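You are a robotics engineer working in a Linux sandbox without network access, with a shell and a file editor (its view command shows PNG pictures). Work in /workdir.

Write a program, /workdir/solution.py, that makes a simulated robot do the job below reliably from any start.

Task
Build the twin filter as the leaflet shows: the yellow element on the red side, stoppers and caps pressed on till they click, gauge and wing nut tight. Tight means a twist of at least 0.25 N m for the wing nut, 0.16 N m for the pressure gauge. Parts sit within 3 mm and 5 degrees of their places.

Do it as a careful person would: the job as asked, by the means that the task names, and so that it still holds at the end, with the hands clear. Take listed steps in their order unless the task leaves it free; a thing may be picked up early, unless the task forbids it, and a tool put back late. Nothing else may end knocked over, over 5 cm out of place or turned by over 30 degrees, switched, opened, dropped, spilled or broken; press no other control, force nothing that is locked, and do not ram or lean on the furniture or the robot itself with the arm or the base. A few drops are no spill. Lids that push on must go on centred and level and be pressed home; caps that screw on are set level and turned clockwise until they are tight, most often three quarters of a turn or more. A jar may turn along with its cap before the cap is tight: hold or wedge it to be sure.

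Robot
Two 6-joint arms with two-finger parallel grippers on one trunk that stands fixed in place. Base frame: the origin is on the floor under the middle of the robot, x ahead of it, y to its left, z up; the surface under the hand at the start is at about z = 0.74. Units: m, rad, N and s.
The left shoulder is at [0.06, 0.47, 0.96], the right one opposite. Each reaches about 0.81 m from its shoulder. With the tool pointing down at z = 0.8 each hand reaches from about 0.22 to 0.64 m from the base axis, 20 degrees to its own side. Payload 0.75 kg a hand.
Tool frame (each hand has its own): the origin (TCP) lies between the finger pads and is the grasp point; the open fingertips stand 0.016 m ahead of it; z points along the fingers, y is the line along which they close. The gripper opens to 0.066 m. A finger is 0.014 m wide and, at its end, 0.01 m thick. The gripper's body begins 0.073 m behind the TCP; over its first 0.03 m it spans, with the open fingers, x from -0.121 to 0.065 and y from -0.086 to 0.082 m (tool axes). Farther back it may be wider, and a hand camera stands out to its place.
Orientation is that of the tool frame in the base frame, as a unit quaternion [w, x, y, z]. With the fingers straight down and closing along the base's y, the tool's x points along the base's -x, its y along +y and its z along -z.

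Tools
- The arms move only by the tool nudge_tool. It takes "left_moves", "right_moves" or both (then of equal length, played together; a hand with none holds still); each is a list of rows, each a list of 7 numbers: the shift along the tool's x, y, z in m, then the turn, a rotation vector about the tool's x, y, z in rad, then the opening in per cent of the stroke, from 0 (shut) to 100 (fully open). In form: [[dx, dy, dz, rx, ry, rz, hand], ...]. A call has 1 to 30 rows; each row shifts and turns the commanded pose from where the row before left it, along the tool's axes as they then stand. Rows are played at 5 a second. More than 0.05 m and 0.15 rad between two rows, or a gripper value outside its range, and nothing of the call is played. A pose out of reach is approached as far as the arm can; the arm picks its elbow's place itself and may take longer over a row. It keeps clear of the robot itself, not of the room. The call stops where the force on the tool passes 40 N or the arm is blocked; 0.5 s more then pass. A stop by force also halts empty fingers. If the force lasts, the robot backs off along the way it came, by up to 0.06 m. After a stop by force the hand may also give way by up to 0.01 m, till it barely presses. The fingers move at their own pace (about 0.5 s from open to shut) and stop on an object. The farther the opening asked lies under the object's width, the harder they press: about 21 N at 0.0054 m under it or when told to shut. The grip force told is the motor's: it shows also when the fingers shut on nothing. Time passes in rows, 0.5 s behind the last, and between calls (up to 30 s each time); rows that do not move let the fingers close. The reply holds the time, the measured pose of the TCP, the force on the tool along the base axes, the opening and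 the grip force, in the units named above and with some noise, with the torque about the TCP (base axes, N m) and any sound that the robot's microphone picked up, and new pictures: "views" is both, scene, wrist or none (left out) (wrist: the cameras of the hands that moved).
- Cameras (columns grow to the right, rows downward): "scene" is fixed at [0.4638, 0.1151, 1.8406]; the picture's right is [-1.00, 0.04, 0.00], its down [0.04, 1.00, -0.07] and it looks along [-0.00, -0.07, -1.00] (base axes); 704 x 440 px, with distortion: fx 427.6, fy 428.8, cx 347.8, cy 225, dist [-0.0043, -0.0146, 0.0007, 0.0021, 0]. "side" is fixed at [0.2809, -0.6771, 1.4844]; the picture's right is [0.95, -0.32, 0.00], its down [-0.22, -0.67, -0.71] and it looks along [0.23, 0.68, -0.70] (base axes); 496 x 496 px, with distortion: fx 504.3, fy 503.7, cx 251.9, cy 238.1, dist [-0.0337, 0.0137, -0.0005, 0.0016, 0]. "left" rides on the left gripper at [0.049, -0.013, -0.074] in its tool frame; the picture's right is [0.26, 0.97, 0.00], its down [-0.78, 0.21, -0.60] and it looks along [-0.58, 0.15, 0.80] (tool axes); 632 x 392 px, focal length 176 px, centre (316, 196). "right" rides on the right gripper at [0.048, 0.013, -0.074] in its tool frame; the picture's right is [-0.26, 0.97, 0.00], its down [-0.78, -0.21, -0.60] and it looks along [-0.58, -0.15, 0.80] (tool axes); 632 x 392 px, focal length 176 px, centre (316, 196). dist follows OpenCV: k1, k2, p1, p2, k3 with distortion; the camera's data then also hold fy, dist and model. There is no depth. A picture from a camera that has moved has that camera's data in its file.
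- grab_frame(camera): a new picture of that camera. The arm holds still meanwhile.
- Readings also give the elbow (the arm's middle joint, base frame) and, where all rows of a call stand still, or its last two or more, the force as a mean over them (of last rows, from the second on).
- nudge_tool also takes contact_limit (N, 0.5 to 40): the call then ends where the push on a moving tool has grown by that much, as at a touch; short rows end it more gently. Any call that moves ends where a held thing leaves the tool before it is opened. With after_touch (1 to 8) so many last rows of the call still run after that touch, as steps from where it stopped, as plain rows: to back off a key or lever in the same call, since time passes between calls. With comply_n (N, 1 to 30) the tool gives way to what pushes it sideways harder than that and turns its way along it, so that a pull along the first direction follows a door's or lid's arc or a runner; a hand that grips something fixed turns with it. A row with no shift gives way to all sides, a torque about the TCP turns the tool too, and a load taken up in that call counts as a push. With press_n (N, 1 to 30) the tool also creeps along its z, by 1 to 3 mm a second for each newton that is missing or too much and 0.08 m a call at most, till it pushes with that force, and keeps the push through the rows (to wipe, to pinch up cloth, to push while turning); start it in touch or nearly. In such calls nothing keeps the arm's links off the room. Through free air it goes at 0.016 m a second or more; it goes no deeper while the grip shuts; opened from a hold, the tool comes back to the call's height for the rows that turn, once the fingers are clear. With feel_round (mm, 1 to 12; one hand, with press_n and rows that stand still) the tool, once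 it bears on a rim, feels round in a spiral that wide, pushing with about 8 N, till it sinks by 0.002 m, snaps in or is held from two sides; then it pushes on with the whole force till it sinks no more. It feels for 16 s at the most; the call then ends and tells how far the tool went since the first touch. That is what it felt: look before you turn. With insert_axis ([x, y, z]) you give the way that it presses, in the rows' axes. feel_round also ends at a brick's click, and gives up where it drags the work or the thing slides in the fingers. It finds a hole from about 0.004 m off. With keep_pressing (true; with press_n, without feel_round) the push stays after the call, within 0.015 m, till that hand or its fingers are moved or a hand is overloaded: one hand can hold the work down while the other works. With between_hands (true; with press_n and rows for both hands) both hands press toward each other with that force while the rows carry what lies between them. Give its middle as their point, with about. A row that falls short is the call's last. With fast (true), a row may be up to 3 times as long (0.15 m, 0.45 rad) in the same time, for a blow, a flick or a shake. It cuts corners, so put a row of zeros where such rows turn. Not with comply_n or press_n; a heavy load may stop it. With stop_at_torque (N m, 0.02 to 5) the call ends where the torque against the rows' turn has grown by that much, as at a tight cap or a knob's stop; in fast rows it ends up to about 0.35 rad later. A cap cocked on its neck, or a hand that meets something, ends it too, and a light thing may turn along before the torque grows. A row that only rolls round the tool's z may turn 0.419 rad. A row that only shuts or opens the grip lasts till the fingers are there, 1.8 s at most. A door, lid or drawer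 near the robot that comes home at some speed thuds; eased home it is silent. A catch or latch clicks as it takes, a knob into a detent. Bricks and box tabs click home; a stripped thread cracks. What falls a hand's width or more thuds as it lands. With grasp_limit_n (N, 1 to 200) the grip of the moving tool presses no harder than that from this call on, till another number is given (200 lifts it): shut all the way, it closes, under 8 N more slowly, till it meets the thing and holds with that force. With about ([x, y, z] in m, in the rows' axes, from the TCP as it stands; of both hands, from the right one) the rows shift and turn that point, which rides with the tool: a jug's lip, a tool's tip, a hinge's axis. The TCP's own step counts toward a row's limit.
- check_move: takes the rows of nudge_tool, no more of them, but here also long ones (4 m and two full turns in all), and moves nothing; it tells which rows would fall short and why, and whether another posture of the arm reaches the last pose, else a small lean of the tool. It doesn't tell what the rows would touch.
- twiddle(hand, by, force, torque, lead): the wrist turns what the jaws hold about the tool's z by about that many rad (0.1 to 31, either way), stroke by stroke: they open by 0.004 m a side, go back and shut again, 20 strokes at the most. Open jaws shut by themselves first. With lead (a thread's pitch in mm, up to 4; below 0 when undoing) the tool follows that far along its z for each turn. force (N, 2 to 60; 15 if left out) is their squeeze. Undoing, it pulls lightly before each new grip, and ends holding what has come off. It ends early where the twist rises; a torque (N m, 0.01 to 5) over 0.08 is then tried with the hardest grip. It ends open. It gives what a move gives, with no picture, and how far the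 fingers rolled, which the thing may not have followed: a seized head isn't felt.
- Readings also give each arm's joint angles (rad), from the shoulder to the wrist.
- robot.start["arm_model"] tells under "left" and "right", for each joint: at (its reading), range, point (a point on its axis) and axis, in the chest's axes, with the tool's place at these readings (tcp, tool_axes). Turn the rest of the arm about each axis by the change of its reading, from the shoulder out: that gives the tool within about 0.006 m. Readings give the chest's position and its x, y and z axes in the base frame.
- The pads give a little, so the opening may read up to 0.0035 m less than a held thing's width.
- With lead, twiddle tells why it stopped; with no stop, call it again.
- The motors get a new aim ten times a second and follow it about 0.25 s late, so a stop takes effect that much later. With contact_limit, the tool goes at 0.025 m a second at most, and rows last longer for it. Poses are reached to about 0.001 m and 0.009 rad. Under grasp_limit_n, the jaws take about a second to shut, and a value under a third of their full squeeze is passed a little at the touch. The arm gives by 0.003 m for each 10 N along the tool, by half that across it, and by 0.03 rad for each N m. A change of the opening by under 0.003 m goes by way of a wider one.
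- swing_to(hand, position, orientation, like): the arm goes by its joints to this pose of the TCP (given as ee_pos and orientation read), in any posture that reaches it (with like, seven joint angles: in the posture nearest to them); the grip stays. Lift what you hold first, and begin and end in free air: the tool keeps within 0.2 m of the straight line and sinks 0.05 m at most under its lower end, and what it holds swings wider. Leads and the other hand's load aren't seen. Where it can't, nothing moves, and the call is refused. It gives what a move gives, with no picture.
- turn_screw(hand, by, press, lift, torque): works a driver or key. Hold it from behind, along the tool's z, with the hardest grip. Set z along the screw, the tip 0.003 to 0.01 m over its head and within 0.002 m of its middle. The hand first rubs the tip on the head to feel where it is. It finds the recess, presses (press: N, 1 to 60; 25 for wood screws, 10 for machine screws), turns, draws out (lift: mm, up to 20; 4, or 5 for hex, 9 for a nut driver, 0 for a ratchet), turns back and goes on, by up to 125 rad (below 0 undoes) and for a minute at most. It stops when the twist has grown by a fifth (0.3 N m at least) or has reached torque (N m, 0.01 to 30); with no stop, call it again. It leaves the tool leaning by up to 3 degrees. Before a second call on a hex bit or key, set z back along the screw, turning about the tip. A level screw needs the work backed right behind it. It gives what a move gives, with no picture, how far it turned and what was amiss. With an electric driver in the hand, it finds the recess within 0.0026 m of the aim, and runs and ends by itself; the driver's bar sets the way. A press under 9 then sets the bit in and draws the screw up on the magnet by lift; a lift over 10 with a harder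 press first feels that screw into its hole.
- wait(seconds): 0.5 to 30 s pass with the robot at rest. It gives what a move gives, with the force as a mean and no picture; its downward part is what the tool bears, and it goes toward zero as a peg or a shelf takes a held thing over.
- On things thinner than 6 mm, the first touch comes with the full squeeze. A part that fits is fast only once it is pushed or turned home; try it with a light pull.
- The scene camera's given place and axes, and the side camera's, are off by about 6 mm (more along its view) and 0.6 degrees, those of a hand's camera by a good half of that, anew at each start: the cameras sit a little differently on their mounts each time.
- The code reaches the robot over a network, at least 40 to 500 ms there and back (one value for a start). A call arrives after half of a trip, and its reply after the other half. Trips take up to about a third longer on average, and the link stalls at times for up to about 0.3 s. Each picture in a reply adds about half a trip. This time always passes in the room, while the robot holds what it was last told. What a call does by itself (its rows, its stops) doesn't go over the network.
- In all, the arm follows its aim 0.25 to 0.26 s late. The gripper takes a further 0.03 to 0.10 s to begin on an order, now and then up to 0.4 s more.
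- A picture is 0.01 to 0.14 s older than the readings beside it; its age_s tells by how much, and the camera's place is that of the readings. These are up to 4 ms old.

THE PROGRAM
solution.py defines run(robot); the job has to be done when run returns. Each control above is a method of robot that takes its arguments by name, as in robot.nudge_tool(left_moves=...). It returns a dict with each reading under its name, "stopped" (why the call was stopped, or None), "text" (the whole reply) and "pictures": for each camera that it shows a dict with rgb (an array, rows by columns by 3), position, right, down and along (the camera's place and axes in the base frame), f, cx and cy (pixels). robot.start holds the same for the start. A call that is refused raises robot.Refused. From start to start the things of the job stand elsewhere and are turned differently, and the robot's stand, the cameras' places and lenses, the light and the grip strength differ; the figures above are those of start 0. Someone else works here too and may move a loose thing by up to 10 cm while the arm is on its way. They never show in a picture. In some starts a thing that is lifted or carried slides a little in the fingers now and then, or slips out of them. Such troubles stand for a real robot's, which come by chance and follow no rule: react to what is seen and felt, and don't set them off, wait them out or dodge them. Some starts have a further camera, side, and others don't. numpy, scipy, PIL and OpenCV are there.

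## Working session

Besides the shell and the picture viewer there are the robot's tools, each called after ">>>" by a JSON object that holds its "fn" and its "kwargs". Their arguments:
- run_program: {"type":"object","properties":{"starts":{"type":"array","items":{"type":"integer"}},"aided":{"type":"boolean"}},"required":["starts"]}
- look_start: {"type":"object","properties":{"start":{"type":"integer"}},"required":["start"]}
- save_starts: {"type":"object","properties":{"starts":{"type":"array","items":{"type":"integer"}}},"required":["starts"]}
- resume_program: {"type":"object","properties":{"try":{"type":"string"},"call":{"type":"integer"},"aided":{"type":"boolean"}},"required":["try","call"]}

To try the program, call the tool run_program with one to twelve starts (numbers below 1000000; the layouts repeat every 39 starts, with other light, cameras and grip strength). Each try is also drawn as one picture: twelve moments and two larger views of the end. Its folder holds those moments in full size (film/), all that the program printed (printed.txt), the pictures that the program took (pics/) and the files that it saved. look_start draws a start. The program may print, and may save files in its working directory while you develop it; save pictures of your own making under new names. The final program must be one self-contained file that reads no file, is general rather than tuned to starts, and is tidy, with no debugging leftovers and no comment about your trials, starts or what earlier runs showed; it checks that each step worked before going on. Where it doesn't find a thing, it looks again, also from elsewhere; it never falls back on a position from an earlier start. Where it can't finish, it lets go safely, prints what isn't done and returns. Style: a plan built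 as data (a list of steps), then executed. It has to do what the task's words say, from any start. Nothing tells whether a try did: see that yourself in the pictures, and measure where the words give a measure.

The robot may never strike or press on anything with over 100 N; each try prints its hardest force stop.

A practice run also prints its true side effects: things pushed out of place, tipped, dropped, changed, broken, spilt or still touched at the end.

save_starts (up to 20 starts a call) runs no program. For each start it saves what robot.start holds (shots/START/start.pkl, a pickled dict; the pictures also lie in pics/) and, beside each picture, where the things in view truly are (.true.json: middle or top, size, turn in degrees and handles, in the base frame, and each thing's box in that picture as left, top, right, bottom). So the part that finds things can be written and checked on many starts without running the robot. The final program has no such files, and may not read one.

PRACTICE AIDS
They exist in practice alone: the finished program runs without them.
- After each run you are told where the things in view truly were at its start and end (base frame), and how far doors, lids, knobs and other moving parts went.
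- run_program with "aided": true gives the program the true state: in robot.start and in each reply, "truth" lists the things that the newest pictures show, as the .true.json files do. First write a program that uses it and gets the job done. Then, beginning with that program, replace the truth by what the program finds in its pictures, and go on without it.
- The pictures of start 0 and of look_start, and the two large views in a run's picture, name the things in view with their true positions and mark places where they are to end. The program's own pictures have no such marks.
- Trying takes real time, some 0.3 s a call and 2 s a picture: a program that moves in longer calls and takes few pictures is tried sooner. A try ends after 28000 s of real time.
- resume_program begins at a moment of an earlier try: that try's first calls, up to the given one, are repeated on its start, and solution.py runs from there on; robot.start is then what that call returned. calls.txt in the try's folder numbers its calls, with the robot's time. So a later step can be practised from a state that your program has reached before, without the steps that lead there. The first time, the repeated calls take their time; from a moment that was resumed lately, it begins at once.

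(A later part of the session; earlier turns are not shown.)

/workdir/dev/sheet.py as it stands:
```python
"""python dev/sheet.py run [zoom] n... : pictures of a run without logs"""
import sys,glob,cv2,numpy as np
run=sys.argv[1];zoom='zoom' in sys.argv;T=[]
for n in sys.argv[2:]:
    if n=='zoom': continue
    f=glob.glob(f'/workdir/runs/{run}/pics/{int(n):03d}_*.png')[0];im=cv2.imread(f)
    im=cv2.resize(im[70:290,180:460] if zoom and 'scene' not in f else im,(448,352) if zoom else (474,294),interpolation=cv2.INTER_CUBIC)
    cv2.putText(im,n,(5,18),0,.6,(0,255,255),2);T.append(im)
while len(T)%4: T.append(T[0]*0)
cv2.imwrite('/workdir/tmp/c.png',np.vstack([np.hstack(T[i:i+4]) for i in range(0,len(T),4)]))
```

```bash
cd /workdir; cat src/c_arm.py
```

```text
from b_shapes import *  #dev


# ---------------------------------------------------------------- the arms

SHOULDER = np.array([0.06, 0.47, 0.0])
UPPER_ARM = np.array([0.0596, 0.0, 0.3])
FOREARM = 0.3
HAND = 0.1997
STROKE = 0.066
JOINT_LOW = np.array([-2.9, -1.7, 0.42, -2.9, 0.1, -2.97])
JOINT_HIGH = np.array([2.9, 1.17, 2.95, 2.9, 2.14, 2.97])
STIFFNESS = np.array([43.0, 265.0, 227.0, 10.0, 37.0, 10.4])
LINK_WEIGHTS = (7.8, 10.9, 11.3)
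ROW_SHIFT, ROW_TURN, MOST_ROWS = 0.045, 0.14, 30
STRAIN = 26.0


class Trouble(Exception):
    """A step did not go as planned; it may be tried again."""


class Lost(Trouble):
    """Things may no longer be where they were thought to be."""


def turns(axis, angles):
    """A stack of rotations about one of the coordinate axes."""
    cos, sin = np.cos(angles), np.sin(angles)
    a, b = (axis + 1) % 3, (axis + 2) % 3
    stack = np.zeros(np.shape(angles) + (3, 3))
    stack[..., axis, axis] = 1
    stack[..., a, a], stack[..., a, b], stack[..., b, a], stack[..., b, b] = cos, -sin, sin, cos
    return stack


def frames(origins, axes):
    origins = np.asarray(origins, float)
    stack = np.zeros(np.broadcast_shapes(origins.shape[:-1], axes.shape[:-2]) + (4, 4))
    stack[..., :3, :3], stack[..., :3, 3], stack[..., 3, 3] = axes, origins, 1
    return stack


def pointing(azimuth, lean):
    """Tool axes for fingers that point down, leaning towards the azimuth, and close level."""
    return turns(2, azimuth) @ np.diag([-1.0, 1.0, -1.0]) @ turns(1, -np.asarray(lean, float))


class Linkage:
    """The geometry of one arm. Joint vectors and poses may come in stacks."""

    def __init__(self, root):
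        self.root, self.shoulder = root, root[:3, 3]

    def links(self, joints):
        """Elbow, wrist, tool pose and the six joint axes."""
        link, axes = self.root[:3, :3], []
        for index, axis in enumerate((2, 1, 1, 2, 1, 2)):
            link = link @ turns(axis, joints[..., index])
            axes.append(link[..., axis])
            if index == 1:
                elbow = self.shoulder + link @ UPPER_ARM
        wrist = elbow + FOREARM * axes[3]
        return elbow, wrist, frames(wrist + HAND * axes[5], link), np.stack(axes, -2)

    def forward(self, joints):
        return self.links(joints)[2]

    def inverse(self, poses):
        """Joint angles for tool poses, elbow up; a wrist out of reach gives a straight elbow."""
        poses = inverse(self.root) @ poses
        x, y, z = np.moveaxis(poses[..., :3, 3] - HAND * poses[..., :3, 2], -1, 0)
        upper, kink = norm(UPPER_ARM), math.atan2(UPPER_ARM[0], UPPER_ARM[2])
        bend = np.arccos(((x * x + y * y + z * z - upper ** 2 - FOREARM ** 2) / (2 * upper * FOREARM)).clip(-1, 1))
        waist = np.arctan2(y, x)
        lift = np.arctan2(np.hypot(x, y), z) - np.arctan2(FOREARM * np.sin(bend), upper + FOREARM * np.cos(bend))
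        rest = np.swapaxes(turns(2, waist) @ turns(1, lift + bend), -1, -2) @ poses[..., :3, :3]
        return np.stack([waist, lift - kink, bend + kink, np.arctan2(rest[..., 1, 2], rest[..., 0, 2]),
                         np.arccos(rest[..., 2, 2].clip(-1, 1)), np.arctan2(rest[..., 2, 1], -rest[..., 2, 0])], -1)

    def jacobian(self, joints):
        """The tool's twist for each joint's turn, one joint a column."""
        elbow, wrist, tool, axes = self.links(joints)
        pivots = np.array([self.shoulder, self.shoulder, elbow, wrist, wrist, wrist])
        return np.c_[np.cross(axes, tool[:3, 3] - pivots), axes].T

    def burden(self, joints):
        """The torque of the arm's own weight on each joint."""
        elbow, wrist, tool, axes = self.links(joints)
        pivots = np.array([self.shoulder, self.shoulder, elbow, wrist, wrist, wrist])
        centres = (0.24 * self.shoulder + 0.76 * elbow, (elbow + wrist) / 2, apply(tool, (-0.01, 0, -0.11)))
        torque = np.zeros(6)
        for centre, weight, carriers in zip(centres, LINK_WEIGHTS, (2, 3, 6)):
            torque[:carriers] -= weight * np.cross(axes, centre - pivots)[:carriers, 2]
        return torque


class Play:
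    """Learns how far each joint's command has to lead the joint, for sag and for friction.

    The lead is: drift + sag * load + sense * (friction + growth * |load|). A Kalman filter keeps
    these terms, and with them the error of the commanded pose, which the robot does not tell.
    """

    def __init__(self):
        drift, sag = [0, 0, 5e-3, 0, 0, 0], [0, -0.5, -0.5, -0.1, -0.1, 0]
        friction, growth = [3.5e-3, 12e-3, 4e-3, 3.5e-3, 4.5e-3, 3.5e-3], [0, 0.25, 0.3, 0.1, 0.1, 0]
        self.terms = np.r_[drift, sag, friction, growth]
        doubt = np.r_[[0.002] * 3, [0.01] * 3, [3e-3] * 6, [0.2] * 6, 1e-3, 4e-3, 3e-3, [1.5e-3] * 3, [0.1] * 6]
        self.cov = np.diag(doubt ** 2)

    @staticmethod
    def basis(load, sense):
        return np.hstack([np.eye(6), np.diag(load), np.diag(sense), np.diag(sense * np.abs(load))])

    def lead(self, load, sense):
        return self.basis(load, sense) @ self.terms

    def forget_command(self):
        self.cov[:6], self.cov[:, :6] = 0, 0
        self.cov[:6, :6] = spread(5, 1)

    def sure(self):
        return np.trace(self.cov[:3, :3]) < (6 * MM) ** 2

    def learn(self, lead, load, sense, travel, jacobian):
        """Takes in the lead seen after a free move; gives the twist by which the command is off."""
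        self.cov[6:12, 6:12] += np.eye(6) * 3e-3 ** 2 * min(1.0, 0.02 + norm(travel))
        basis = self.basis(load, sense)
        rows = np.hstack([-np.linalg.inv(jacobian), basis])
        scatter = np.where(np.abs(travel) > 2e-3, 2e-3, 6e-3)
        gain = self.cov @ rows.T @ np.linalg.inv(rows @ self.cov @ rows.T + np.diag(scatter ** 2))
        change = gain @ (lead - basis @ self.terms)
        self.cov -= gain @ rows @ self.cov
        self.terms += change[6:]
        return change[:6]


class Arm:
    """Moves one arm along joint paths. Joints and poses are the true ones: readings plus offsets."""

    def __init__(self, robot, side):
        self.robot, self.side = robot, side
        sign = 1 if side == "left" else -1
        self.linkage = self.nominal = Linkage(frame(np.round(robot.start["chest position"], 2) + SHOULDER * (1, sign, 1)))
        self.signs = np.array([-sign, 1, 1, -sign, 1, -sign])
        right, down = np.array([0.256 * sign, 0.9667, 0]), np.array([-0.7757, 0.2056 * sign, -0.5966])
        axes = Rotation.from_matrix(np.array([right, down, np.cross(right, down)]).T).as_matrix()
        self.mount = frame((0.0486, -0.013 * sign, -0.074), axes)
        self.offsets, self.sense, self.play = np.zeros(6), np.zeros(6), Play()
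        self.jaws, self.heard = STROKE, []
        self.part = self.held = self.grasp = None
        self.take(robot.start)
        self.command = self.nominal.forward(self.read)

    def take(self, reply):
        self.reply = reply
        self.read = np.array(reply[self.side + "_joint angles"])[[0, 1, 3, 4, 5, 6]] * self.signs
        self.opening, self.twist = reply[self.side + "_opening"], reply[self.side + "_ft_torque"][2]
        self.strained = norm(reply[self.side + "_contact_force"]) > STRAIN
        self.heard += [line for line in reply["text"].lower().splitlines() if line.startswith("heard")]

    @property
    def joints(self):
        return self.read + self.offsets

    @property
    def pose(self):
        return self.linkage.forward(self.joints)

    def solve(self, poses):
        return self.linkage.inverse(poses)

    def room(self, joints):
        """How far the joints are from the nearest end of their ranges; below 0 out of reach."""
        read = joints - self.offsets
        return np.minimum(np.minimum(read - JOINT_LOW, JOINT_HIGH - read).min(-1), joints[..., 2] - JOINT_LOW[2])

    def aim(self, joints, sense):
        """The joint command under which the arm comes to rest at these joints."""
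        return joints - self.offsets + self.play.lead(self.linkage.burden(joints) / STIFFNESS, sense)

    def held_back(self):
        """Whether the tool stands much farther behind its command than the joints' play explains."""
        lag = offset(self.nominal.forward(self.aim(self.joints, self.sense)), self.command)
        return norm(lag[:3]) > 0.03 or norm(lag[3:]) > 4 * DEG

    def send(self, aims, views="none", **options):
        """Plays joint commands as rows of tool moves; a stop ends them with Trouble."""
        goals = list(self.nominal.forward(np.array(aims)))
        while goals:
            batch = [self.command]
            while goals and len(batch) <= MOST_ROWS:
                twist = offset(batch[-1], goals[0])
                count = math.ceil(max(norm(twist[:3]) / ROW_SHIFT, norm(twist[3:]) / ROW_TURN))
                batch.append(nudged(batch[-1], twist / count) if count > 1 else goals.pop(0))
            steps = [inverse(start) @ end for start, end in zip(batch, batch[1:])]
            rows = [np.r_[step[:3, 3], rotvec(step[:3, :3]), 100 * self.jaws / STROKE].tolist() for step in steps]
            try:
                self.take(self.robot.nudge_tool(**{self.side + "_moves": rows}, views=views, **options))
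            except self.robot.Refused as refusal:
                raise Trouble(f"the {self.side} arm refused a move: {refusal}") from refusal
            self.command = batch[-1]
            if "out of reach" in self.reply["text"] and not self.reply["stopped"]:
                self.command = self.nominal.forward(self.aim(self.joints, self.sense))
                self.play.forget_command()
            if self.reply["stopped"]:
                self.command, self.sense = self.nominal.forward(self.read), np.zeros(6)
                self.play.forget_command()
                raise Lost(f"the {self.side} arm was stopped: {self.reply['stopped']}")

    def paced(self, path):
        """The waypoints with more between them where the shoulder lifts much weight, which it does only slowly."""
        steps = []
        for start, end in zip([self.joints, *path], path):
            pace = np.interp(abs(self.linkage.burden(start)[1]), (10, 13, 14), (0.07, 0.025, 0.018))
            steps += list(np.linspace(start, end, 1 + max(1, math.ceil((start[1] - end[1]) / pace)))[1:])
        return steps

    def follow(self, path, wrench=None, free=True, **options):
        """Goes through the joint waypoints, taking up each joint's play before it turns back.

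        A wrench (force and torque about the TCP) is what the tool is to exert meanwhile.
        """
        start = here = self.joints
        path, aims = self.paced(path), []
        for index, goal in enumerate(path):
            moved = np.abs(goal - here) > 1e-3
            sense = np.where(moved, np.sign(goal - here), self.sense)
            if index == 0 and norm(sense - self.sense) > 0 and len(path) > 1:
                aims.append(self.aim(here, sense))
            self.sense, here = sense, np.where(moved, goal, here)
            aims.append(self.aim(goal, sense))
            if wrench is not None:
                aims[-1] += self.linkage.jacobian(goal).T @ wrench / STIFFNESS
        self.send(aims + aims[-1:] * 2, **options)
        if free and wrench is None and not (self.held_back() and self.play.sure()):
            aimed, reach = self.nominal.inverse(self.command), self.command[:3, 3] - self.nominal.shoulder
            twist = self.play.learn(aimed - self.read, self.linkage.burden(self.joints) / STIFFNESS, self.sense,
                                    self.joints - start, lever(-reach) @ self.nominal.jacobian(aimed))
            self.command = nudged(self.command, lever(reach) @ twist)

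    def line(self, goal, pitch=0.01, start=None):
        """Joint waypoints for a straight move of the tool."""
        start = self.pose if start is None else start
        twist = offset(start, goal)
        count = math.ceil(max(norm(twist[:3]), 0.15 * norm(twist[3:]), 1e-6) / pitch)
        return self.solve(np.array([nudged(start, twist * (index + 1) / count) for index in range(count)]))

    def glide(self, goal, pitch=0.01, **options):
        path = self.line(goal, pitch)
        if self.room(path).min() < -0.06:
            raise Trouble(f"the {self.side} arm cannot reach that far")
        self.follow(path, **options)

    def lift(self, rise):
        """Goes straight up, as far as the arm can; a shoulder that sticks is asked again."""
        goal = shifted(self.pose, UP * rise)
        for _ in range(3):
            path = self.line(goal)
            path = path[np.cumprod(self.room(path) > min(-0.03, self.room(self.joints))).astype(bool)]
            if len(path):
                self.follow(path)
            if self.pose[2, 3] > goal[2, 3] - 8 * MM:
                return

    def settle(self, goal, within=0.8 * MM, point=(0, 0, 0), tries=6):
        """Corrects the pose till that point of the tool is where it should be; gives the miss."""
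        for attempt in range(tries + 1):
            miss = norm(apply(goal, point) - apply(self.pose, point))
            if attempt == tries or (miss < within and norm(offset(self.pose, goal)[3:]) < 0.6 * DEG):
                return miss
            self.glide(goal)

    def relax(self, wrench):
        """Takes the strain off the joints where they stand, but for that wrench."""
        self.sense = np.zeros(6)
        self.follow([self.joints], wrench=wrench)

    def stay(self, rows=1, **options):
        self.send([self.nominal.inverse(self.command)] * rows, **options)

    def grip(self, width, **options):
        """Opens or shuts the jaws where the arm stands and waits till they are there."""
        self.jaws = min(max(width, 0.0), STROKE)
        self.stay(3, **options)
```

```bash
cd /workdir; awk '{printf "%s:%s%s ", $1, $2, ($4=="grab_frame"?"G":"")} END{print ""}' runs/027_start213/calls.txt | fold -w 4000 | sed -n 2,3p | cut -c1-4000 | head -c 5000; echo; ls runs/027_start213/pics | grep png | sed -n 100,175p | tr '\n' ' '
```

```text
.4 414:881.7 415:890.1 416:891.0 417:892.7 418:894.0 419:895.3 420:896.6 421:898.0 422:899.3 423:900.8 424:902.9 425:909.7 426:911.0 427:911.2G 428:919.3 429:925.1 430:926.0 431:929.3 432:930.2 433:934.5 434:935.4 435:942.2 436:943.1 437:950.2 438:951.3 439:955.0 440:955.9 441:958.5 442:959.4 443:965.1 444:965.3G 445:972.4 446:973.3 447:975.6 448:976.6 449:978.5 450:980.2 451:981.5 452:983.0 453:984.1 454:986.2 455:987.1 456:994.4 457:996.7 458:997.6 459:999.5 460:1000.4 461:1002.2 462:1003.1 463:1005.0 464:1005.9 465:1007.7 466:1008.6 467:1010.5 468:1011.8 469:1013.1 470:1014.4 471:1015.7 472:1017.0 473:1018.4 474:1019.7 475:1021.0 476:1022.3 477:1023.6 478:1024.9 479:1026.0 480:1027.2 481:1029.5 482:1036.3 483:1038.0 484:1039.3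 485:1040.6 486:1041.9 487:1043.2 488:1044.5 489:1046.1 490:1048.2 491:1055.0 492:1056.5 493:1056.6G 494:1061.7 495:1062.6 496:1069.4 497:1071.0 498:1071.9 499:1077.9 500:1078.9 501:1085.3 502:1093.0 503:1093.9 504:1099.0 505:1099.9 506:1103.4 507:1104.3 508:1111.2 509:1112.7 510:1112.9G 511:1119.8 512:1120.7 513:1123.0 514:1123.9 515:1125.8 516:1127.3 517:1128.7 518:1130.2 519:1131.3 520:1133.4 521:1134.3 522:1140.5 523:1141.4 524:1143.3 525:1144.2 526:1146.0 527:1147.3 528:1148.6 529:1149.9 530:1151.2 531:1152.6 532:1154.0 533:1155.3 534:1156.6 535:1157.9 536:1159.2 537:1160.5 538:1161.6 539:1162.7 540:1165.0 541:1173.2 542:1174.9 543:1176.2 544:1177.5 545:1178.8 546:1180.1 547:1181.4 548:1182.9 549:1185.1 550:1191.8 551:1192.9 552:1193.1G 553:1201.1 554:1206.4 555:1207.3 556:1211.5 557:1212.5 558:1217.5 559:1218.4 560:1224.5 561:1229.1 562:1230.0 563:1233.2 564:1234.1 565:1238.4 566:1239.3 567:1246.2 568:1247.3 569:1247.5G 570:1254.2 571:1255.1 572:1257.5 573:1258.4 574:1260.3 575:1261.8 576:1263.2 577:1264.7 578:1265.8 579:1268.0 580:1268.9 581:1276.1 582:1277.0 583:1278.8 584:1279.6 585:1281.4 586:1282.3 587:1284.1 588:1285.0 589:1286.8 590:1288.1 591:1289.4 592:1290.7 593:1292.0 594:1293.0 595:1294.8 596:1295.7 597:1297.6 598:1298.5 599:1300.3 600:1301.6 601:1303.0 602:1304.2 603:1305.6 604:1306.9 605:1308.2 606:1309.5 607:1310.8 608:1312.1 609:1313.4 610:1314.7 611:1315.9 612:1317.0 613:1319.3 614:1327.2 615:1328.9 616:1330.2 617:1331.5 618:1332.9 619:1334.2 620:1335.5 621:1337.0 622:1339.1 623:1345.9 624:1347.4 625:1347.6G 626:1355.9 627:1358.6 628:1359.5 629:1363.6 630:1364.5 631:1368.9 632:1369.8 633:1376.1 634:1380.8 635:1381.8 636:1385.2 637:1386.1 638:1389.8 639:1390.7 640:1397.3 641:1397.5G 642:1404.3 643:1405.2 644:1407.6 645:1408.5 646:1410.3 647:1411.9 648:1413.2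 649:1414.7 650:1415.8 651:1417.9 652:1418.8 653:1426.0 654:1426.9 655:1428.6 656:1429.5 657:1431.2 658:1432.1 659:1433.8 660:1434.7 661:1436.4 662:1437.7 663:1439.0 664:1440.4 665:1441.7 666:1443.0 667:1444.3 668:1445.6 669:1446.9 670:1448.2 671:1449.5 672:1450.8 673:1451.8 674:1453.0 675:1455.3 676:1462.1 677:1463.6 678:1464.9 679:1466.2 680:1467.7 681:1469.0 682:1470.3 683:1471.6 684:1473.7 685:1480.5 686:1482.0 687:1482.2G 688:1489.9 689:1490.8 690:1494.8 691:1495.8 692:1499.8 693:1500.8 694:1507.7 695:1510.3 696:1514.2 697:1515.2 698:1518.3 699:1519.2 700:1524.4 701:1525.3 702:1532.2 703:1533.5 704:1533.8G 705:1540.4 706:1541.3 707:1543.6 708:1544.5 709:1546.4 710:1547.9 711:1549.2 712:1550.7 713:1551.8 714:1553.9 715:1554.8 716:1561.0 717:1561.9 718:1563.7 719:1564.6 720:1566.4 721:1567.3 722:1569.2 723:1570.1 724:1571.8 725:1573.1 726:1574.4 727:1575.7 728:1577.1 729:1578.0 730:1579.9 731:1580.8 732:1582.6 733:1584.0 734:1585.2 735:1586.6 736:1587.9 737:1589.2 738:1590.5 739:1591.8 740:1593.1 741:1594.4 742:1595.8 743:1597.1 744:1598.2 745:1599.4 746:1601.7 747:1610.7 748:1613.4 749:1614.7 750:1616.0 751:1617.4 752:1618.7 753:1620.0 754:1621.3 755:1622.8 756:1624.9 757:1631.7 758:1633.4 759:1633.6G 760:1640.6 761:1641.5 762:1645.4 763:1646.3 764:1651.0 765:1651.9 766:1658.8 767:1660.1 768:1664.8 769:1665.8 770:1670.4 771:1671.3 772:1676.8 773:1677.7 774:1684.4 775:1684.5G 776:1691.6 777:1692.5 778:1695.0 779:1696.0 780:1
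698.0 781:1699.7 782:1701.0 783:1702.5 784:1703.6 785:1705.7 786:1706.7 787:1713.8 788:1716.3 789:1717.2 790:1719.1 791:1720.0 792:1721.8 793:1723.2 794:1724.5 795:1725.8 796:1727.1 797:1728.4 798:1729.7 799:1731.1 800:1732.4 801:1733.7 802:1735.0 803:1736.3 804:1737.4 805:1738.6 806:1740.9 807:1748.7 808:1750.4 809:1751.7 810:1753.0 811:1754.3 812:1755.6 813:1757.0 814:1758.5 815:1760.6 816:1767.3 817:1768.6 818:1768.8G 819:1776.7 820:1777.8 821:1778.7 822:1785.6 823:1790.5 824:1791.5 825:1794.9 826:1795.8 827:1802.6 828:1803.5 829:1807.8 830:1808.7 831:1811.8 832:1812.7 833:1817.6 834:1818.5 835:1825.3 836:1828.3 837:1828.5G 838:1835.6 839:1836.5 840:1838.8 841:1839.7 842:1841.7 843:1843.2 844:1844.5 845:1846.0 846:1847.2 847:1849.3 848:1850.2 849:1857.4 850:1858.3 851:1859.2 852:1861.0 853:1861.9 854:1863.8 855:1864.7 856:1866.6 857:1867.5 858:1869.3 859:1870.2 860:1872.0 861:1872.9 862:1874.8 863:1876.2 864:1877.5 865:1878.8 866:1880.1 867:1881.4 868:1882.7 869:1884.0 870:1885.3 8
180_right.png 193_right.png 212_right.png 229_right.png 250_right.png 267_right.png 294_right.png 310_right.png 326_right.png 341_right.png 354_right.png 367_scene.png 369_right.png 372_scene.png 375_left.png 377_left.png 379_left.png 382_right.png 385_right.png 387_right.png 389_scene.png 391_right.png 393_right.png 401_right.png 403_right.png 406_right.png 420_scene.png 422_right.png 424_scene.png 426_right.png 428_right.png 435_right.png 437_right.png 439_right.png 441_right.png 443_right.png 472_scene.png 475_left.png 477_left.png 479_left.png 483_right.png 485_right.png 487_right.png 490_scene.png 492_right.png 494_right.png 501_right.png 504_right.png 506_right.png 508_right.png 510_right.png 512_right.png 540_scene.png 542_left.png 545_left.png 547_left.png 550_right.png 552_right.png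 554_right.png 558_scene.png 560_right.png 562_right.png 569_right.png 571_right.png 573_right.png 601_scene.png 604_left.png 606_left.png 608_left.png 611_right.png 613_right.png 615_right.png 618_scene.png 620_right.png 622_right.png 629_right.png 
```

```bash
cd /workdir; cat src/i_cell.py
```

```text
from h_grasps import *  #dev


# ---------------------------------------------------------------- the work place

PARKED = np.array([0.6, -0.6, 1.9, 0, 1.75, 0])
CLUTTER = Shape(slabs=[(box(150, 900, -900, 900), 700, 935)], pitch=300)
LOOSE_THINGS = Shape(slabs=[(box(150, 900, -900, 900), 700, 865)], pitch=300)


def upright(pose):
    return frame((*pose[:2, 3], TABLE), rot_z(heading(pose[:3, 0])))


def turned_cov(pose, cov):
    """A twist covariance given along the pose's axes, along the base axes."""
    axes = np.kron(np.eye(2), pose[:3, :3])
    return axes @ cov @ axes.T


class Cell:
    """What the robot knows of its work place, and the moves and looks that keep it up to date."""

    def __init__(self, robot):
        self.robot = robot
        self.arms = [Arm(robot, side) for side in SIDES]
        self.rng = np.random.default_rng(0)
        self.base = self.calibration = self.scene = self.earlier = None
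        self.fixtures, self.parts, self.table = [], [], np.zeros(SPOTS.shape[:2], bool)
        self.handled, self.misses = set(), []

    def other(self, arm):
        return self.arms[1 - self.arms.index(arm)]

    def bodies(self, skip=()):
        parts = [part for part in self.parts if part not in skip and all(part is not arm.part for arm in self.arms)]
        return [(BASE, self.base)] + self.fixtures + [(part.kind.shape, part.pose) for part in parts]

    def space(self, arm, skip=(), extra=(), alone=False):
        """The arm's free space without some parts or with extra bodies; alone, with the other arm parked."""
        other = self.other(arm)
        joints = self.parked(other) if alone else other.joints
        return Space(arm, other.linkage.links(joints[None]), self.bodies(skip) + list(extra))

    def move_base(self, pose):
        self.base = upright(pose)
        for part in self.parts:
            if part.step:
                part.pose = self.base @ part.on_base

    def see_base(self, arm, picture):
        """Fits the base in a picture of this hand, if it is in view, and takes that as its place; gives its pose.

        A faint fit counts if a wide search finds no clear one.
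        """
        doubt, views = self.calibration.doubt(arm), self.views([picture], BASE, self.base)
        if len(visible_edges(views[0], BASE, self.base)[0]) < 25:
            return self.base
        fit = locate(views, BASE, self.base, doubt + spread((2, 2, 0.3), (0.1, 0.1, 0.8)), tries=600)
        self.robot.say('  base %.2f %d' % (fit.score, fit.count), tw(offset(self.base, fit.pose)))  #dev
        if fit.score < 0.42:
            wide = locate(views, BASE, self.base, doubt + spread((10, 10, 0.5), (0.2, 0.2, 6)), tries=5000)
            self.robot.say('  wide base %.2f %d' % (wide.score, wide.count), tw(offset(self.base, wide.pose)))  #dev
            fit = max(fit, wide, key=Fit.merit) if wide.score > 0.42 else fit
        if fit.score < 0.35:
            raise Lost("the base is not where it was")
        self.move_base(fit.pose)
        return fit.pose

    def floor(self, points):
        """The height of the table, board or base under each point."""
        return floor_under([(BASE, self.base)] + self.fixtures[1:], points * (1, 1, 0) + UP * TABLE)

    def inland(self):
        """For each spot, how far it lies from the table's edge."""
        return cv2.distanceTransform(np.pad(self.table.astype(np.uint8), 1), cv2.DIST_L2, 5)[1:-1, 1:-1] * VOXEL

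    def grounded(self, part):
        """The part's pose, raised in the likeliest way where it lies in what it stands on."""
        points = apply(part.pose, part.kind.shape.points)
        depth = self.floor(points).min() - points[:, 2].min()
        return nudged(part.pose, part.cov[2] / part.cov[2, 2] * np.clip(depth, 0, 5 * MM))

    def go(self, arm, joints, close=Space.FAR):
        """Takes the arm to these joints by a free route, and on from wherever it falls short."""
        space, load = self.space(arm), load_balls(arm.part.kind, arm.held) if arm.part else None
        space.close = close
        for allowed in (15, 15, 20, 25):
            arm.follow(space.route(joints, max(arm.opening, arm.jaws), load))
            miss = offset(arm.pose, arm.linkage.forward(joints))
            if norm(miss[:3]) < allowed * MM and norm(miss[3:]) < 5 * DEG and arm.play.sure():
                return
            self.robot.say('  SHORT', tw(miss), arm.play.sure())  #dev
        raise Trouble(f"the {arm.side} arm does not get where it is sent")

    def parked(self, arm):
        return PARKED * (-arm.signs[0], 1, 1, 1, 1, 1)

    def park(self, arm):
        if np.abs(arm.joints - self.parked(arm)).max() > 0.1:
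            self.go(arm, self.parked(arm))

    def look(self, arm):
        """A picture from the hand's camera, placed by the calibration."""
        arm.stay(views="wrist")
        picture = Picture(arm.reply["pictures"][arm.side])
        picture.pose = arm.pose @ arm.mount
        picture.screens = [(finger_shape(round(arm.opening * 500)), arm.pose)]
        return picture

    def look_down(self):
        """A picture from the scene camera, placed by the survey once that is done."""
        picture = Picture(self.robot.grab_frame(camera="scene")["pictures"]["scene"])
        picture.pose = picture.pose if self.scene is None else self.scene
        return picture

    def views(self, pictures, shape, pose):
        """The pictures, screened by what is known to be in the way of this body."""
        held = [(arm.part.kind.shape, arm.pose @ arm.held) for arm in self.arms if arm.part]
        return [picture.among(self.bodies() + held, shape, pose) for picture in pictures]

    def calibrate(self, arm, count=8):
        """Shows the base to the hand's camera in the postures that teach the most."""
        calibration, rng, base = self.calibration, np.random.default_rng(0), self.base
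        origins = np.c_[base[:2, 3] + rng.uniform(-0.3, 0.3, (1500, 2)), rng.uniform(0.97, 1.06, 1500)]
        azimuths, rolls = rng.uniform(-math.pi, math.pi, (2, 1500))
        stands = arm.solve(frames(origins, pointing(azimuths, rng.uniform(0, 55 * DEG, 1500)) @ turns(2, rolls)))
        stands = stands[(arm.room(stands) > 0.1) & (np.abs(stands[:, 3]) < 1.3)]
        stands = stands[self.space(arm).clearance(stands, STROKE) > 0.02]
        marks = apply(base, np.array([(x, y, 25) for x in (-100, 0, 100) for y in (-50, 50)]) * MM)
        stands = [joints for joints in stands if self.sees(arm, joints, marks).sum() >= len(marks) - 1]
        taken = 0
        for attempt in range(min(2 * count, len(stands))):
            merits = [calibration.gain(arm, joints) - 0.6 * np.abs(joints - arm.joints).max() for joints in stands]
            self.go(arm, stands.pop(int(np.argmax(merits))))
            picture = self.look(arm)
            cov = 1.5 * calibration.doubt(arm) + spread(2, 0.4)
            fit = locate([picture], BASE, calibration.base, cov, tries=4000 if taken < 3 else 800)
            fit = refine([picture], BASE, fit.pose, fit.pose, spread(20, 5), (0.9, 0.6))
            self.robot.say(arm.side, 'cal score %.2f %d' % (fit.score, fit.count), tw(offset(calibration.base, fit.pose)))  #dev
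            if fit.score > 0.42:
                calibration.add(arm, fit)
                taken += 1
            if taken == count:
                return
        raise Trouble(f"the {arm.side} hand's camera does not see the base well enough")

    @staticmethod
    def sees(arm, joints, points):
        """Which of the points the hand's camera would see past its open fingers."""
        local = apply(inverse(arm.linkage.forward(joints)), points)
        seen = apply(inverse(arm.mount), local)
        inside = (np.abs(seen[:, :2]) < (1.5, 0.95) * seen[:, 2:]).all(1) & (seen[:, 2] > 0.05)
        return inside & ~finger_shape(33).hides(local, arm.mount[:3, 3])

    def overview(self, count=3):
        """Pictures of the whole table from both hands, each time from other places."""
        rng, pictures = self.rng, []
        spots = np.mgrid[0.2:0.76:0.05, -0.65:0.66:0.05, TABLE:TABLE + 1].reshape(3, -1).T
        spots = spots[BASE.distance(apply(inverse(self.base), spots)) > 0.01]
        known = np.full(len(spots), 0.1)
        for arm in self.arms:
            origins = rng.uniform((0.25, -0.1, 0.9), (0.62, 0.6, 1.02), (1200, 3)) * (1, -arm.signs[0], 1)
            azimuths, rolls = rng.uniform(-math.pi, math.pi, (2, 1200))
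            stands = arm.solve(frames(origins, pointing(azimuths, rng.uniform(0, 55 * DEG, 1200)) @ turns(2, rolls)))
            stands = stands[(arm.room(stands) > 0.1) & (np.abs(stands[:, 3]) < 1.3)]
            space = self.space(arm, extra=[(LOOSE_THINGS, np.eye(4))])
            stands = stands[space.clearance(stands, STROKE) > 0.025]
            cameras = arm.linkage.forward(stands) @ arm.mount
            rays = spots - cameras[:, None, :3, 3]
            depths = (rays * cameras[:, None, :3, 2]).sum(2).clip(0.05)
            details = (0.25 / depths) ** 2 * (rays[..., 2] / np.linalg.norm(rays, axis=2)) ** 2
            details = details.clip(0, 1.5) * [self.sees(arm, joints, spots) for joints in stands]
            for _ in range(count):
                merits = np.log(known + details).mean(1) - 0.015 * np.abs(stands - arm.joints).max(1)
                best = int(np.argmax(merits))
                known, details[best] = known + details[best], 0
                arm.jaws = STROKE
                arm.follow(space.route(stands[best], STROKE))
                pictures.append(self.look(arm))
            arm.follow(space.route(self.parked(arm), STROKE))
        return pictures

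    def loose(self):
        return [part for part in self.parts if part.step is None]

    def adopt(self, part, step):
        """Counts a part that has dropped into the step's place as put there; tells whether it has."""
        on_seat, laid = inverse(self.base @ step.seat) @ levelled(part.kind, part.pose), step.way == "lay"
        if part.kind is step.kind and norm(on_seat[:3, 3]) < (3 if laid else 5) * MM and tilt(on_seat) < (5 if laid else 8) * DEG:
            part.step, part.on_base, part.done = step, step.seat @ frame(axes=rot_z(heading(on_seat[:3, 0]))), laid
        return part.step is step

    def missing(self):
        return [kind for kind in KINDS if self.lacks(kind)]

    def lacks(self, kind):
        return sum(part.kind.name == kind.name for part in self.parts) < kind.count

    def gone(self, pictures, part):
        """Whether the pictures show the part's place well, and the part is not there."""
        shape = part.kind.shape
        fit = refine(self.views(pictures, shape, part.pose), shape, part.pose, part.pose, spread(2.5, (1, 1, 1.5)))
        self.robot.gone(part, fit)  #dev
        return fit.score < 0.33 - part.faintness and fit.count > 0.3 * len(shape.points)

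    def check(self, picture, parts):
        """Raises Lost where the picture shows that one of these parts has left its place."""
        for part in parts:
            if not part.doubted and self.gone([picture], part):
                part.doubted = True
                raise Lost(f"the {part.kind.name} seems to have moved")

    def search(self, pictures, least, on_base=False, glare=False):
        """Adds the missing parts that the pictures show with at least that merit, beside or on the base.

        Only a part that has been in a hand can have fallen on the base; the ports there look like caps.
        With glare, pale paint counts too, but only on the mat.
        """
        kinds = [kind for kind in self.missing() if kind in self.handled or not on_base]
        if not kinds:
            return
        base, low = (BASE, self.base), SPOTS + UP * 4 * MM
        covers = [body for body in self.bodies() if body[0] not in BOARDS + (BASE,) * on_base]
        allowed = gap_to([base], low) < 0.02 if on_base else gap_to([base, self.fixtures[0]], low) > 5 * MM
        if glare:
            allowed &= gap_to([base] + self.fixtures, low) > 0.015
        for step in PLAN:
            if step.kind.shape is CAP_SHAPE:
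                allowed &= np.linalg.norm((SPOTS - (self.base @ step.seat)[:3, 3])[..., :2], axis=2) > 0.022
        found, table = find_parts(pictures, kinds, [base] + self.fixtures[1:], covers, allowed, glare)
        self.table |= table
        self.admit(found, least)

    def search_changes(self, pictures, least):
        """Adds the missing parts that lie where the last picture, from the scene camera, differs from the earlier one."""
        patches = changed_patches(self.earlier, pictures[-1], self.table) if self.earlier else []
        found = [entry for kind in self.missing() for pixels in patches
                 for entry in fit_in_patch(kind, pictures, self.bodies(), pixels)]
        self.admit([(merit, part) for merit, part in found if part.kind in self.handled
                    or self.floor(part.middle[None])[0] < TABLE + BLOCK_TOP - MM], least)

    def admit(self, found, least):
        """Takes in the best of the found parts that are missing and could lie as they were found."""
        found = [(merit - 0.12 * min(2, self.misses_at(part)), part) for merit, part in found]
        for merit, part in sorted(found, key=lambda entry: -entry[0]):
            part.pose = self.grounded(part)
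            points = apply(part.pose, part.kind.shape.points)
            off_table = np.linalg.norm((SPOTS[self.table] - part.middle)[:, :2], axis=1).min(initial=1) > 0.03
            free = not (off_table or (points[:, 2] < self.floor(points) - 3 * MM).mean() > 0.2
                        or sunk_in(part, BASE, self.base) or any(overlap(part, known) for known in self.parts))
            self.robot.found(merit, part, merit > least and free and self.lacks(part.kind), least)  #dev
            if merit > least and free and self.lacks(part.kind):
                self.parts.append(part)

    def misses_at(self, part):
        return sum(miss.kind is part.kind and norm(miss.middle - part.middle) < 0.012 for miss in self.misses)

    def give_up(self, part):
        """Forgets a part that was not to be had as it was thought to lie, so that it is looked for anew."""
        self.parts.remove(part)
        self.misses.append(part)

    def sort_out(self, pictures):
        """Keeps the parts that the pictures still show in their places and looks for the others."""
        gone = [part for part in self.parts if self.gone(pictures, part)]
        self.parts = [part for part in self.parts if part not in gone]
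        self.search(pictures, 0.9)
        self.search_changes(pictures, 0.8)
        self.search(pictures, 0.7)
        for part in gone:
            if part.step and self.lacks(part.kind):
                self.parts.append(part)
        self.search(pictures, 0.8, on_base=True)
        self.search(pictures, 0.78, glare=True)
        self.search(pictures, 0.58)
        self.earlier = self.earlier or pictures[-1]
        self.misses = [miss for miss in self.misses if not self.lacks(miss.kind)]

    def glance(self):
        """Checks from above that all parts are in their places and keeps that picture, to tell changes by."""
        picture = self.look_down()
        self.check(picture, self.parts)
        self.earlier = picture

    def take_stock(self):
        """Finds the base and all parts anew, looking again from elsewhere if any are missing; both arms end parked."""
        picture = self.look_down()
        fit = locate(self.views([picture], BASE, self.base), BASE, self.base, spread((5, 5, 1), (0.1, 0.1, 3)))
        self.robot.say('  scene base %.2f' % fit.score, tw(offset(self.base, fit.pose)))  #dev
        if fit.score < 0.42:
            x, y = self.base[:2, 3]
            fit = max(fit, scan(picture, BASE, (x - 0.13, x + 0.13, y - 0.13, y + 0.13)), key=Fit.merit)
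        self.move_base(fit.pose)
        for _ in range(2):
            self.robot.tag('overview')  #dev
            pictures = self.overview()
            self.robot.tag('scene2')  #dev
            self.sort_out(pictures + [self.look_down()])
            self.robot.stock()  #dev
            if not self.missing():
                return

    def survey(self):
        """Finds the base and the fixtures from above and calibrates both arms on the base."""
        for arm in self.arms:
            arm.follow(Space.between(arm.joints, self.parked(arm), 0.04))
        picture = self.look_down()
        seen = scan(picture, BASE, (0.24, 0.66, -0.36, 0.36)).pose
        facing = (-120 * DEG, -60 * DEG)
        fixtures = [(shape, scan(picture, shape, area, facing, 4).pose) for shape, area in (
            (LEAFLET, (0.54, 0.88, -0.3, 0.3)), (BOARDS[0], (0.24, 0.56, 0.08, 0.48)), (BOARDS[1], (0.24, 0.56, -0.48, -0.08)))]
        self.base = upright(seen)
        self.fixtures = [(LEAFLET, upright(fixtures[0][1])), (CLUTTER, np.eye(4))]
        self.calibration = Calibration(self.arms, self.base)
        for arm in self.arms:
            self.calibrate(arm)
            self.park(arm)
        self.base = self.calibration.base
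        self.scene = self.base @ inverse(seen) @ picture.pose
        self.fixtures = [(shape, upright(self.base @ inverse(seen) @ pose)) for shape, pose in fixtures]
```

```bash
cd /workdir; python dev/sheet.py 027_start213 420 422 426 428 435 437 439 441 443 472 492 494 501 504 506 508 510 512 540 558; cat runs/027_start213/pics/443_right.json | head -c 600; cat dev/rig3.py | head -120; cat dev/stub.py
```

```text
{"position": [0.4293, -0.1342, 0.8889], "right": [0.9056, 0.3935, -0.1586], "down": [0.3614, -0.9113, -0.1975], "along": [-0.2222, 0.1215, -0.9674], "f": 176.5, "cx": 316.0, "cy": 196.0, "age_s": 0.044}"""development rig for the whole job: logging proxy, truth comparison, resume"""
import sys; sys.path[:0]=['/workdir/dev','/workdir/src']
import os
os.environ.setdefault('OPENBLAS_NUM_THREADS','1')
import builtins,pickle,time,traceback
import numpy as np
builtins.tw=lambda x:np.r_[x[:3]*1e3,x[3:]*180/np.pi].round(1)
import l_job
from l_job import *
np.set_printoptions(precision=1,suppress=True,linewidth=200)
ALL=KINDS+(EDGEWISE_YOKE,)
K={k.name:k for k in KINDS}
def truth_pose(t): return frame([t['centre'][0],t['centre'][1],t['foot_top_z'][0]],rot_z(t['yaw']*DEG))
def unpack(p): return {**p,'rgb':cv2.imdecode(p['png'],1)[:,:,::-1].copy()}
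def entries(run):
    import glob
    for name in sorted(glob.glob(f'/workdir/runs/{run}/log*.pkl')):
      with open(name,'rb') as f:
        while True:
            try: yield pickle.load(f)
            except (EOFError,pickle.UnpicklingError): break
def snapshot(cell):
    ix=lambda p:next((i for i,q in enumerate(cell.parts) if q is p),None)
    return dict(early=getattr(cell.earlier,'n',None),base=cell.base,parts=[(ALL.index(p.kind),p.pose,p.cov,p.step and PLAN.index(p.step),p.on_base,p.done,p.doubted) for p in cell.parts],
      **{a.side:dict(read=a.read,off=a.offsets,mount=a.mount,root=a.linkage.root,cmd=a.command,sense=a.sense,op=a.opening,jaws=a.jaws,held=a.held,grasp=a.grasp,part=a.part and ix(a.part),play=(a.play.terms.copy(),a.play.cov.astype(np.float32))) for a in cell.arms})
def statics(cell):
    c=cell.calibration
    return dict(fix=[((LEAFLET,*BOARDS).index(s),T) for s,T in cell.fixtures],scene=cell.scene,table=cell.table,cal=(c.first,c.values,c.cov,[(cell.arms.index(v[0]),*v[1:]) for v in c.views]))
EARLY={}
def restore(cell,run,n):
    """the cell as it was when call n of that run had returned; gives that entry"""
    for e in entries(run):
        if e['n']==n: break
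    cell.handled=set(KINDS) if e['n']>70 else set()
    for x in entries(run):
        if x['n']==(e['ctx'].get('early') or EARLY.get(run,-1)): cell.earlier=Picture(unpack(x['reply']['pictures']['scene']))
        if x['n']>=n: break
    x=e['ctx'];S=pickle.load(open(f'/workdir/runs/{run}/state.pkl','rb'))
    cell.fixtures=[((LEAFLET,*BOARDS)[i],T) for i,T in S['fix']];cell.base=x['base'];cell.scene=S['scene'];cell.table=S['table']
    c=cell.calibration=Calibration(cell.arms,S['cal'][0]);c.values,c.cov=S['cal'][1:3];c.views=[(cell.arms[v[0]],*v[1:]) for v in S['cal'][3]]
    cell.parts=[Part(ALL[k],P,cov,None if s is None else PLAN[s],*r) for k,P,cov,s,*r in x['parts']]
    for a in cell.arms:
        d=x[a.side];a.offsets,a.mount,a.linkage,a.command,a.sense,a.jaws,a.held,a.grasp=d['off'],d['mount'],Linkage(d['root']),d['cmd'],d['sense'],d['jaws'],d['held'],d['grasp']
        a.part=None if d['part'] is None else cell.parts[d['part']];a.play.terms,a.play.cov=d['play'][0],d['play'][1].astype(float)
        a.read,a.opening=d['read'],d['op']
        if a.side+'_opening' in e['reply']: a.take(e['reply'])
    return e
class Quiet:
    """stands in for the robot offline"""
    def __init__(s,start): s.start=start
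    def __getattr__(s,k): return print if k=='say' else (lambda *a,**k:None)
def offline(run,n):
    job=Job(Quiet(next(entries(run))['reply']));e=restore(job.cell,run,n);return job,e
def picture_of(cell,e):
    (c,p),=e['reply']['pictures'].items();pic=Picture(unpack(p))
    if c in SIDES:
        a=cell.arms[SIDES.index(c)];a.take(e['reply']);pic.pose=a.pose@a.mount;pic.screens=[(finger_shape(round(a.opening*500)),a.pose)]
    else: pic.pose=cell.scene
    return pic
class Proxy:
    def __init__(s,robot,first=0):
        s._r=robot;s.start=robot.start;s.Refused=robot.Refused;s.n=first;s.f=open('log.pkl','wb');s.t=open('log.txt','w');s.cell=None;s.label='';s.now=robot.start.get('t',0)
        s.truth=[];s.tb=None;s._truth(robot.start);s._dump('start',{},robot.start);s.cpu=time.process_time()
    def _truth(s,r):
        if r.get('truth'):
            s.truth=r['truth'];s.tb=next((t for t in s.truth if t['name']=='filter base'),s.tb)
    def _dump(s,name,k,r):
        r=dict(r)
        if 'pictures' in r: r['pictures']={c:{**{a:b for a,b in p.items() if a!='rgb'},'png':cv2.imencode('.png',np.ascontiguousarray(p['rgb'][:,:,::-1]))[1]} for c,p in r['pictures'].items()}
        pickle.dump(dict(n=s.n,call=name,args=k,reply=r,tag=s.label,ctx=snapshot(s.cell) if s.cell else {}),s.f);s.f.flush()
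        if s.f.tell()>33e6: s.f=open('log%05d.pkl'%s.n,'wb')
    troubles=0;most=14
    def say(s,*a):
        print(f'[{s.n} {s.now:.0f}s]',*a,file=s.t,flush=True)
        s.troubles+=str(a[0]).startswith('TROUBLE')
        if s.troubles==s.most: s.troubles+=1;raise RuntimeError('too many troubles')
    def job(s,job): s.cell=job.cell
    def tag(s,name): s.label=name
    def near_truth(s,part):
        """the true part of that name nearest to this one: miss in mm (cell frame), tilt"""
        if not s.truth: return ''
        shift=s.cell.base[:3,3]-truth_pose(s.tb)[:3,3];c=apply(part.pose,UP*part.kind.height*MM/2)
        d=[((np.array(t['centre'])+shift-c)*1e3,t) for t in s.truth if t['name']==part.kind.name]
        if not d: return 'true: not in view'
        m,t=min(d,key=lambda x:norm(x[0]));return f"true-est {m.round(0)} tilt {t['tilt']:.0f}"+(' WRONG' if norm(m)>10 else '')
    def found(s,merit,part,take,least):
        if take or merit>0.6 and least<.6: s.say('  found' if take else '  skip',part.kind.name,'%.2f'%merit,(part.middle*1e3).round(),'tilt %.0f'%(tilt(part.pose)/DEG),s.near_truth(part))
    def gone(s,part,fit):
        if fit.score<.4 and fit.count>.3*len(part.kind.shape.points): s.say('  weak',part.kind.name,'%.2f %d/%d'%(fit.score,fit.count,len(part.kind.shape.points)),part.step and 'fitted',s.near_truth(part))
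    def stock(s):
        s.label='';s.say('STOCK missing',[k.name for k in s.cell.missing()]);s.surveyed()
    def surveyed(s): pickle.dump(statics(s.cell),open('state.pkl','wb'))
    def move(s,step,m): s.say('MOVE',step.name,'|',m.arm and m.arm.side,m.part and m.part.kind.name,'cost %.1f'%m.cost,'' if m.place is None else ('to',(m.place[:2,3]*1e3).round()),'cpu %.0f'%(time.process_time()-s.cpu))
    def on_base(s,kind,place):
        if not s.truth: return ''
        B=truth_pose(s.tb);c=[(apply(inverse(B),t['centre'])*1e3-np.array(place)-(0,0,kind.height/2),t) for t in s.truth if t['name']==kind.name]
        if not c: return 'not in view'
        d,t=min(c,key=lambda x:norm(x[0]));return f"true {d.round(1)} tilt {t['tilt']:.0f}"
    def done(s,step): s.say('DONE',step.name,s.on_base(step.kind,step.place),s.tb and (s.tb['centre'][:2],s.tb['yaw']))
    def __getattr__(s,name):
        fn=getattr(s._r,name)
        def call(**k):
            r=fn(**k);s.n+=1;s.now=r.get('t',s.now);s._truth(r);s._dump(name,k,r)
            ex=[l for l in r['text'].split('\n') if not l.startswith(('left_','right_','chest','t:','stops so far','truth')) and 'joints allow' not in l and name!='grab_frame']
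            if ex: s.say('TEXT',[e[:200] for e in ex])
            return r
        return call
def hand_log(hand,seat,what):
    a=hand.arm;now=a.pose@a.held;r=hand.cell.robot;extra=''
    if what=='hover':
        st=[st for st in PLAN if st.kind is a.part.kind];st=min(st,key=lambda st:norm((hand.cell.base@st.seat-seat)[:3,3]));extra=r.on_base(st.kind,st.place)
    hand.say('   ',what,((inverse(seat)@now)[:3,3]*1e3).round(1),'tilt %.1f'%(norm(turn_between(now[:3,2],seat[:3,2]))/DEG),'F',np.round(a.reply[a.side+'_contact_force']),'op %.1f'%(a.opening*1e3),extra)
Hand.log=hand_log
_look_down=Cell.look_down
def look_down(cell):
    p=_look_down(cell);p.n=cell.robot.n;return p
Cell.look_down=look_down
def serial(fn):
    import fcntl,ctypes,gc
    def call(*a,**k):
import sys; sys.path[:0]=['/workdir/dev','/workdir/src']
import rig3
def run(robot): rig3.main(robot)
```

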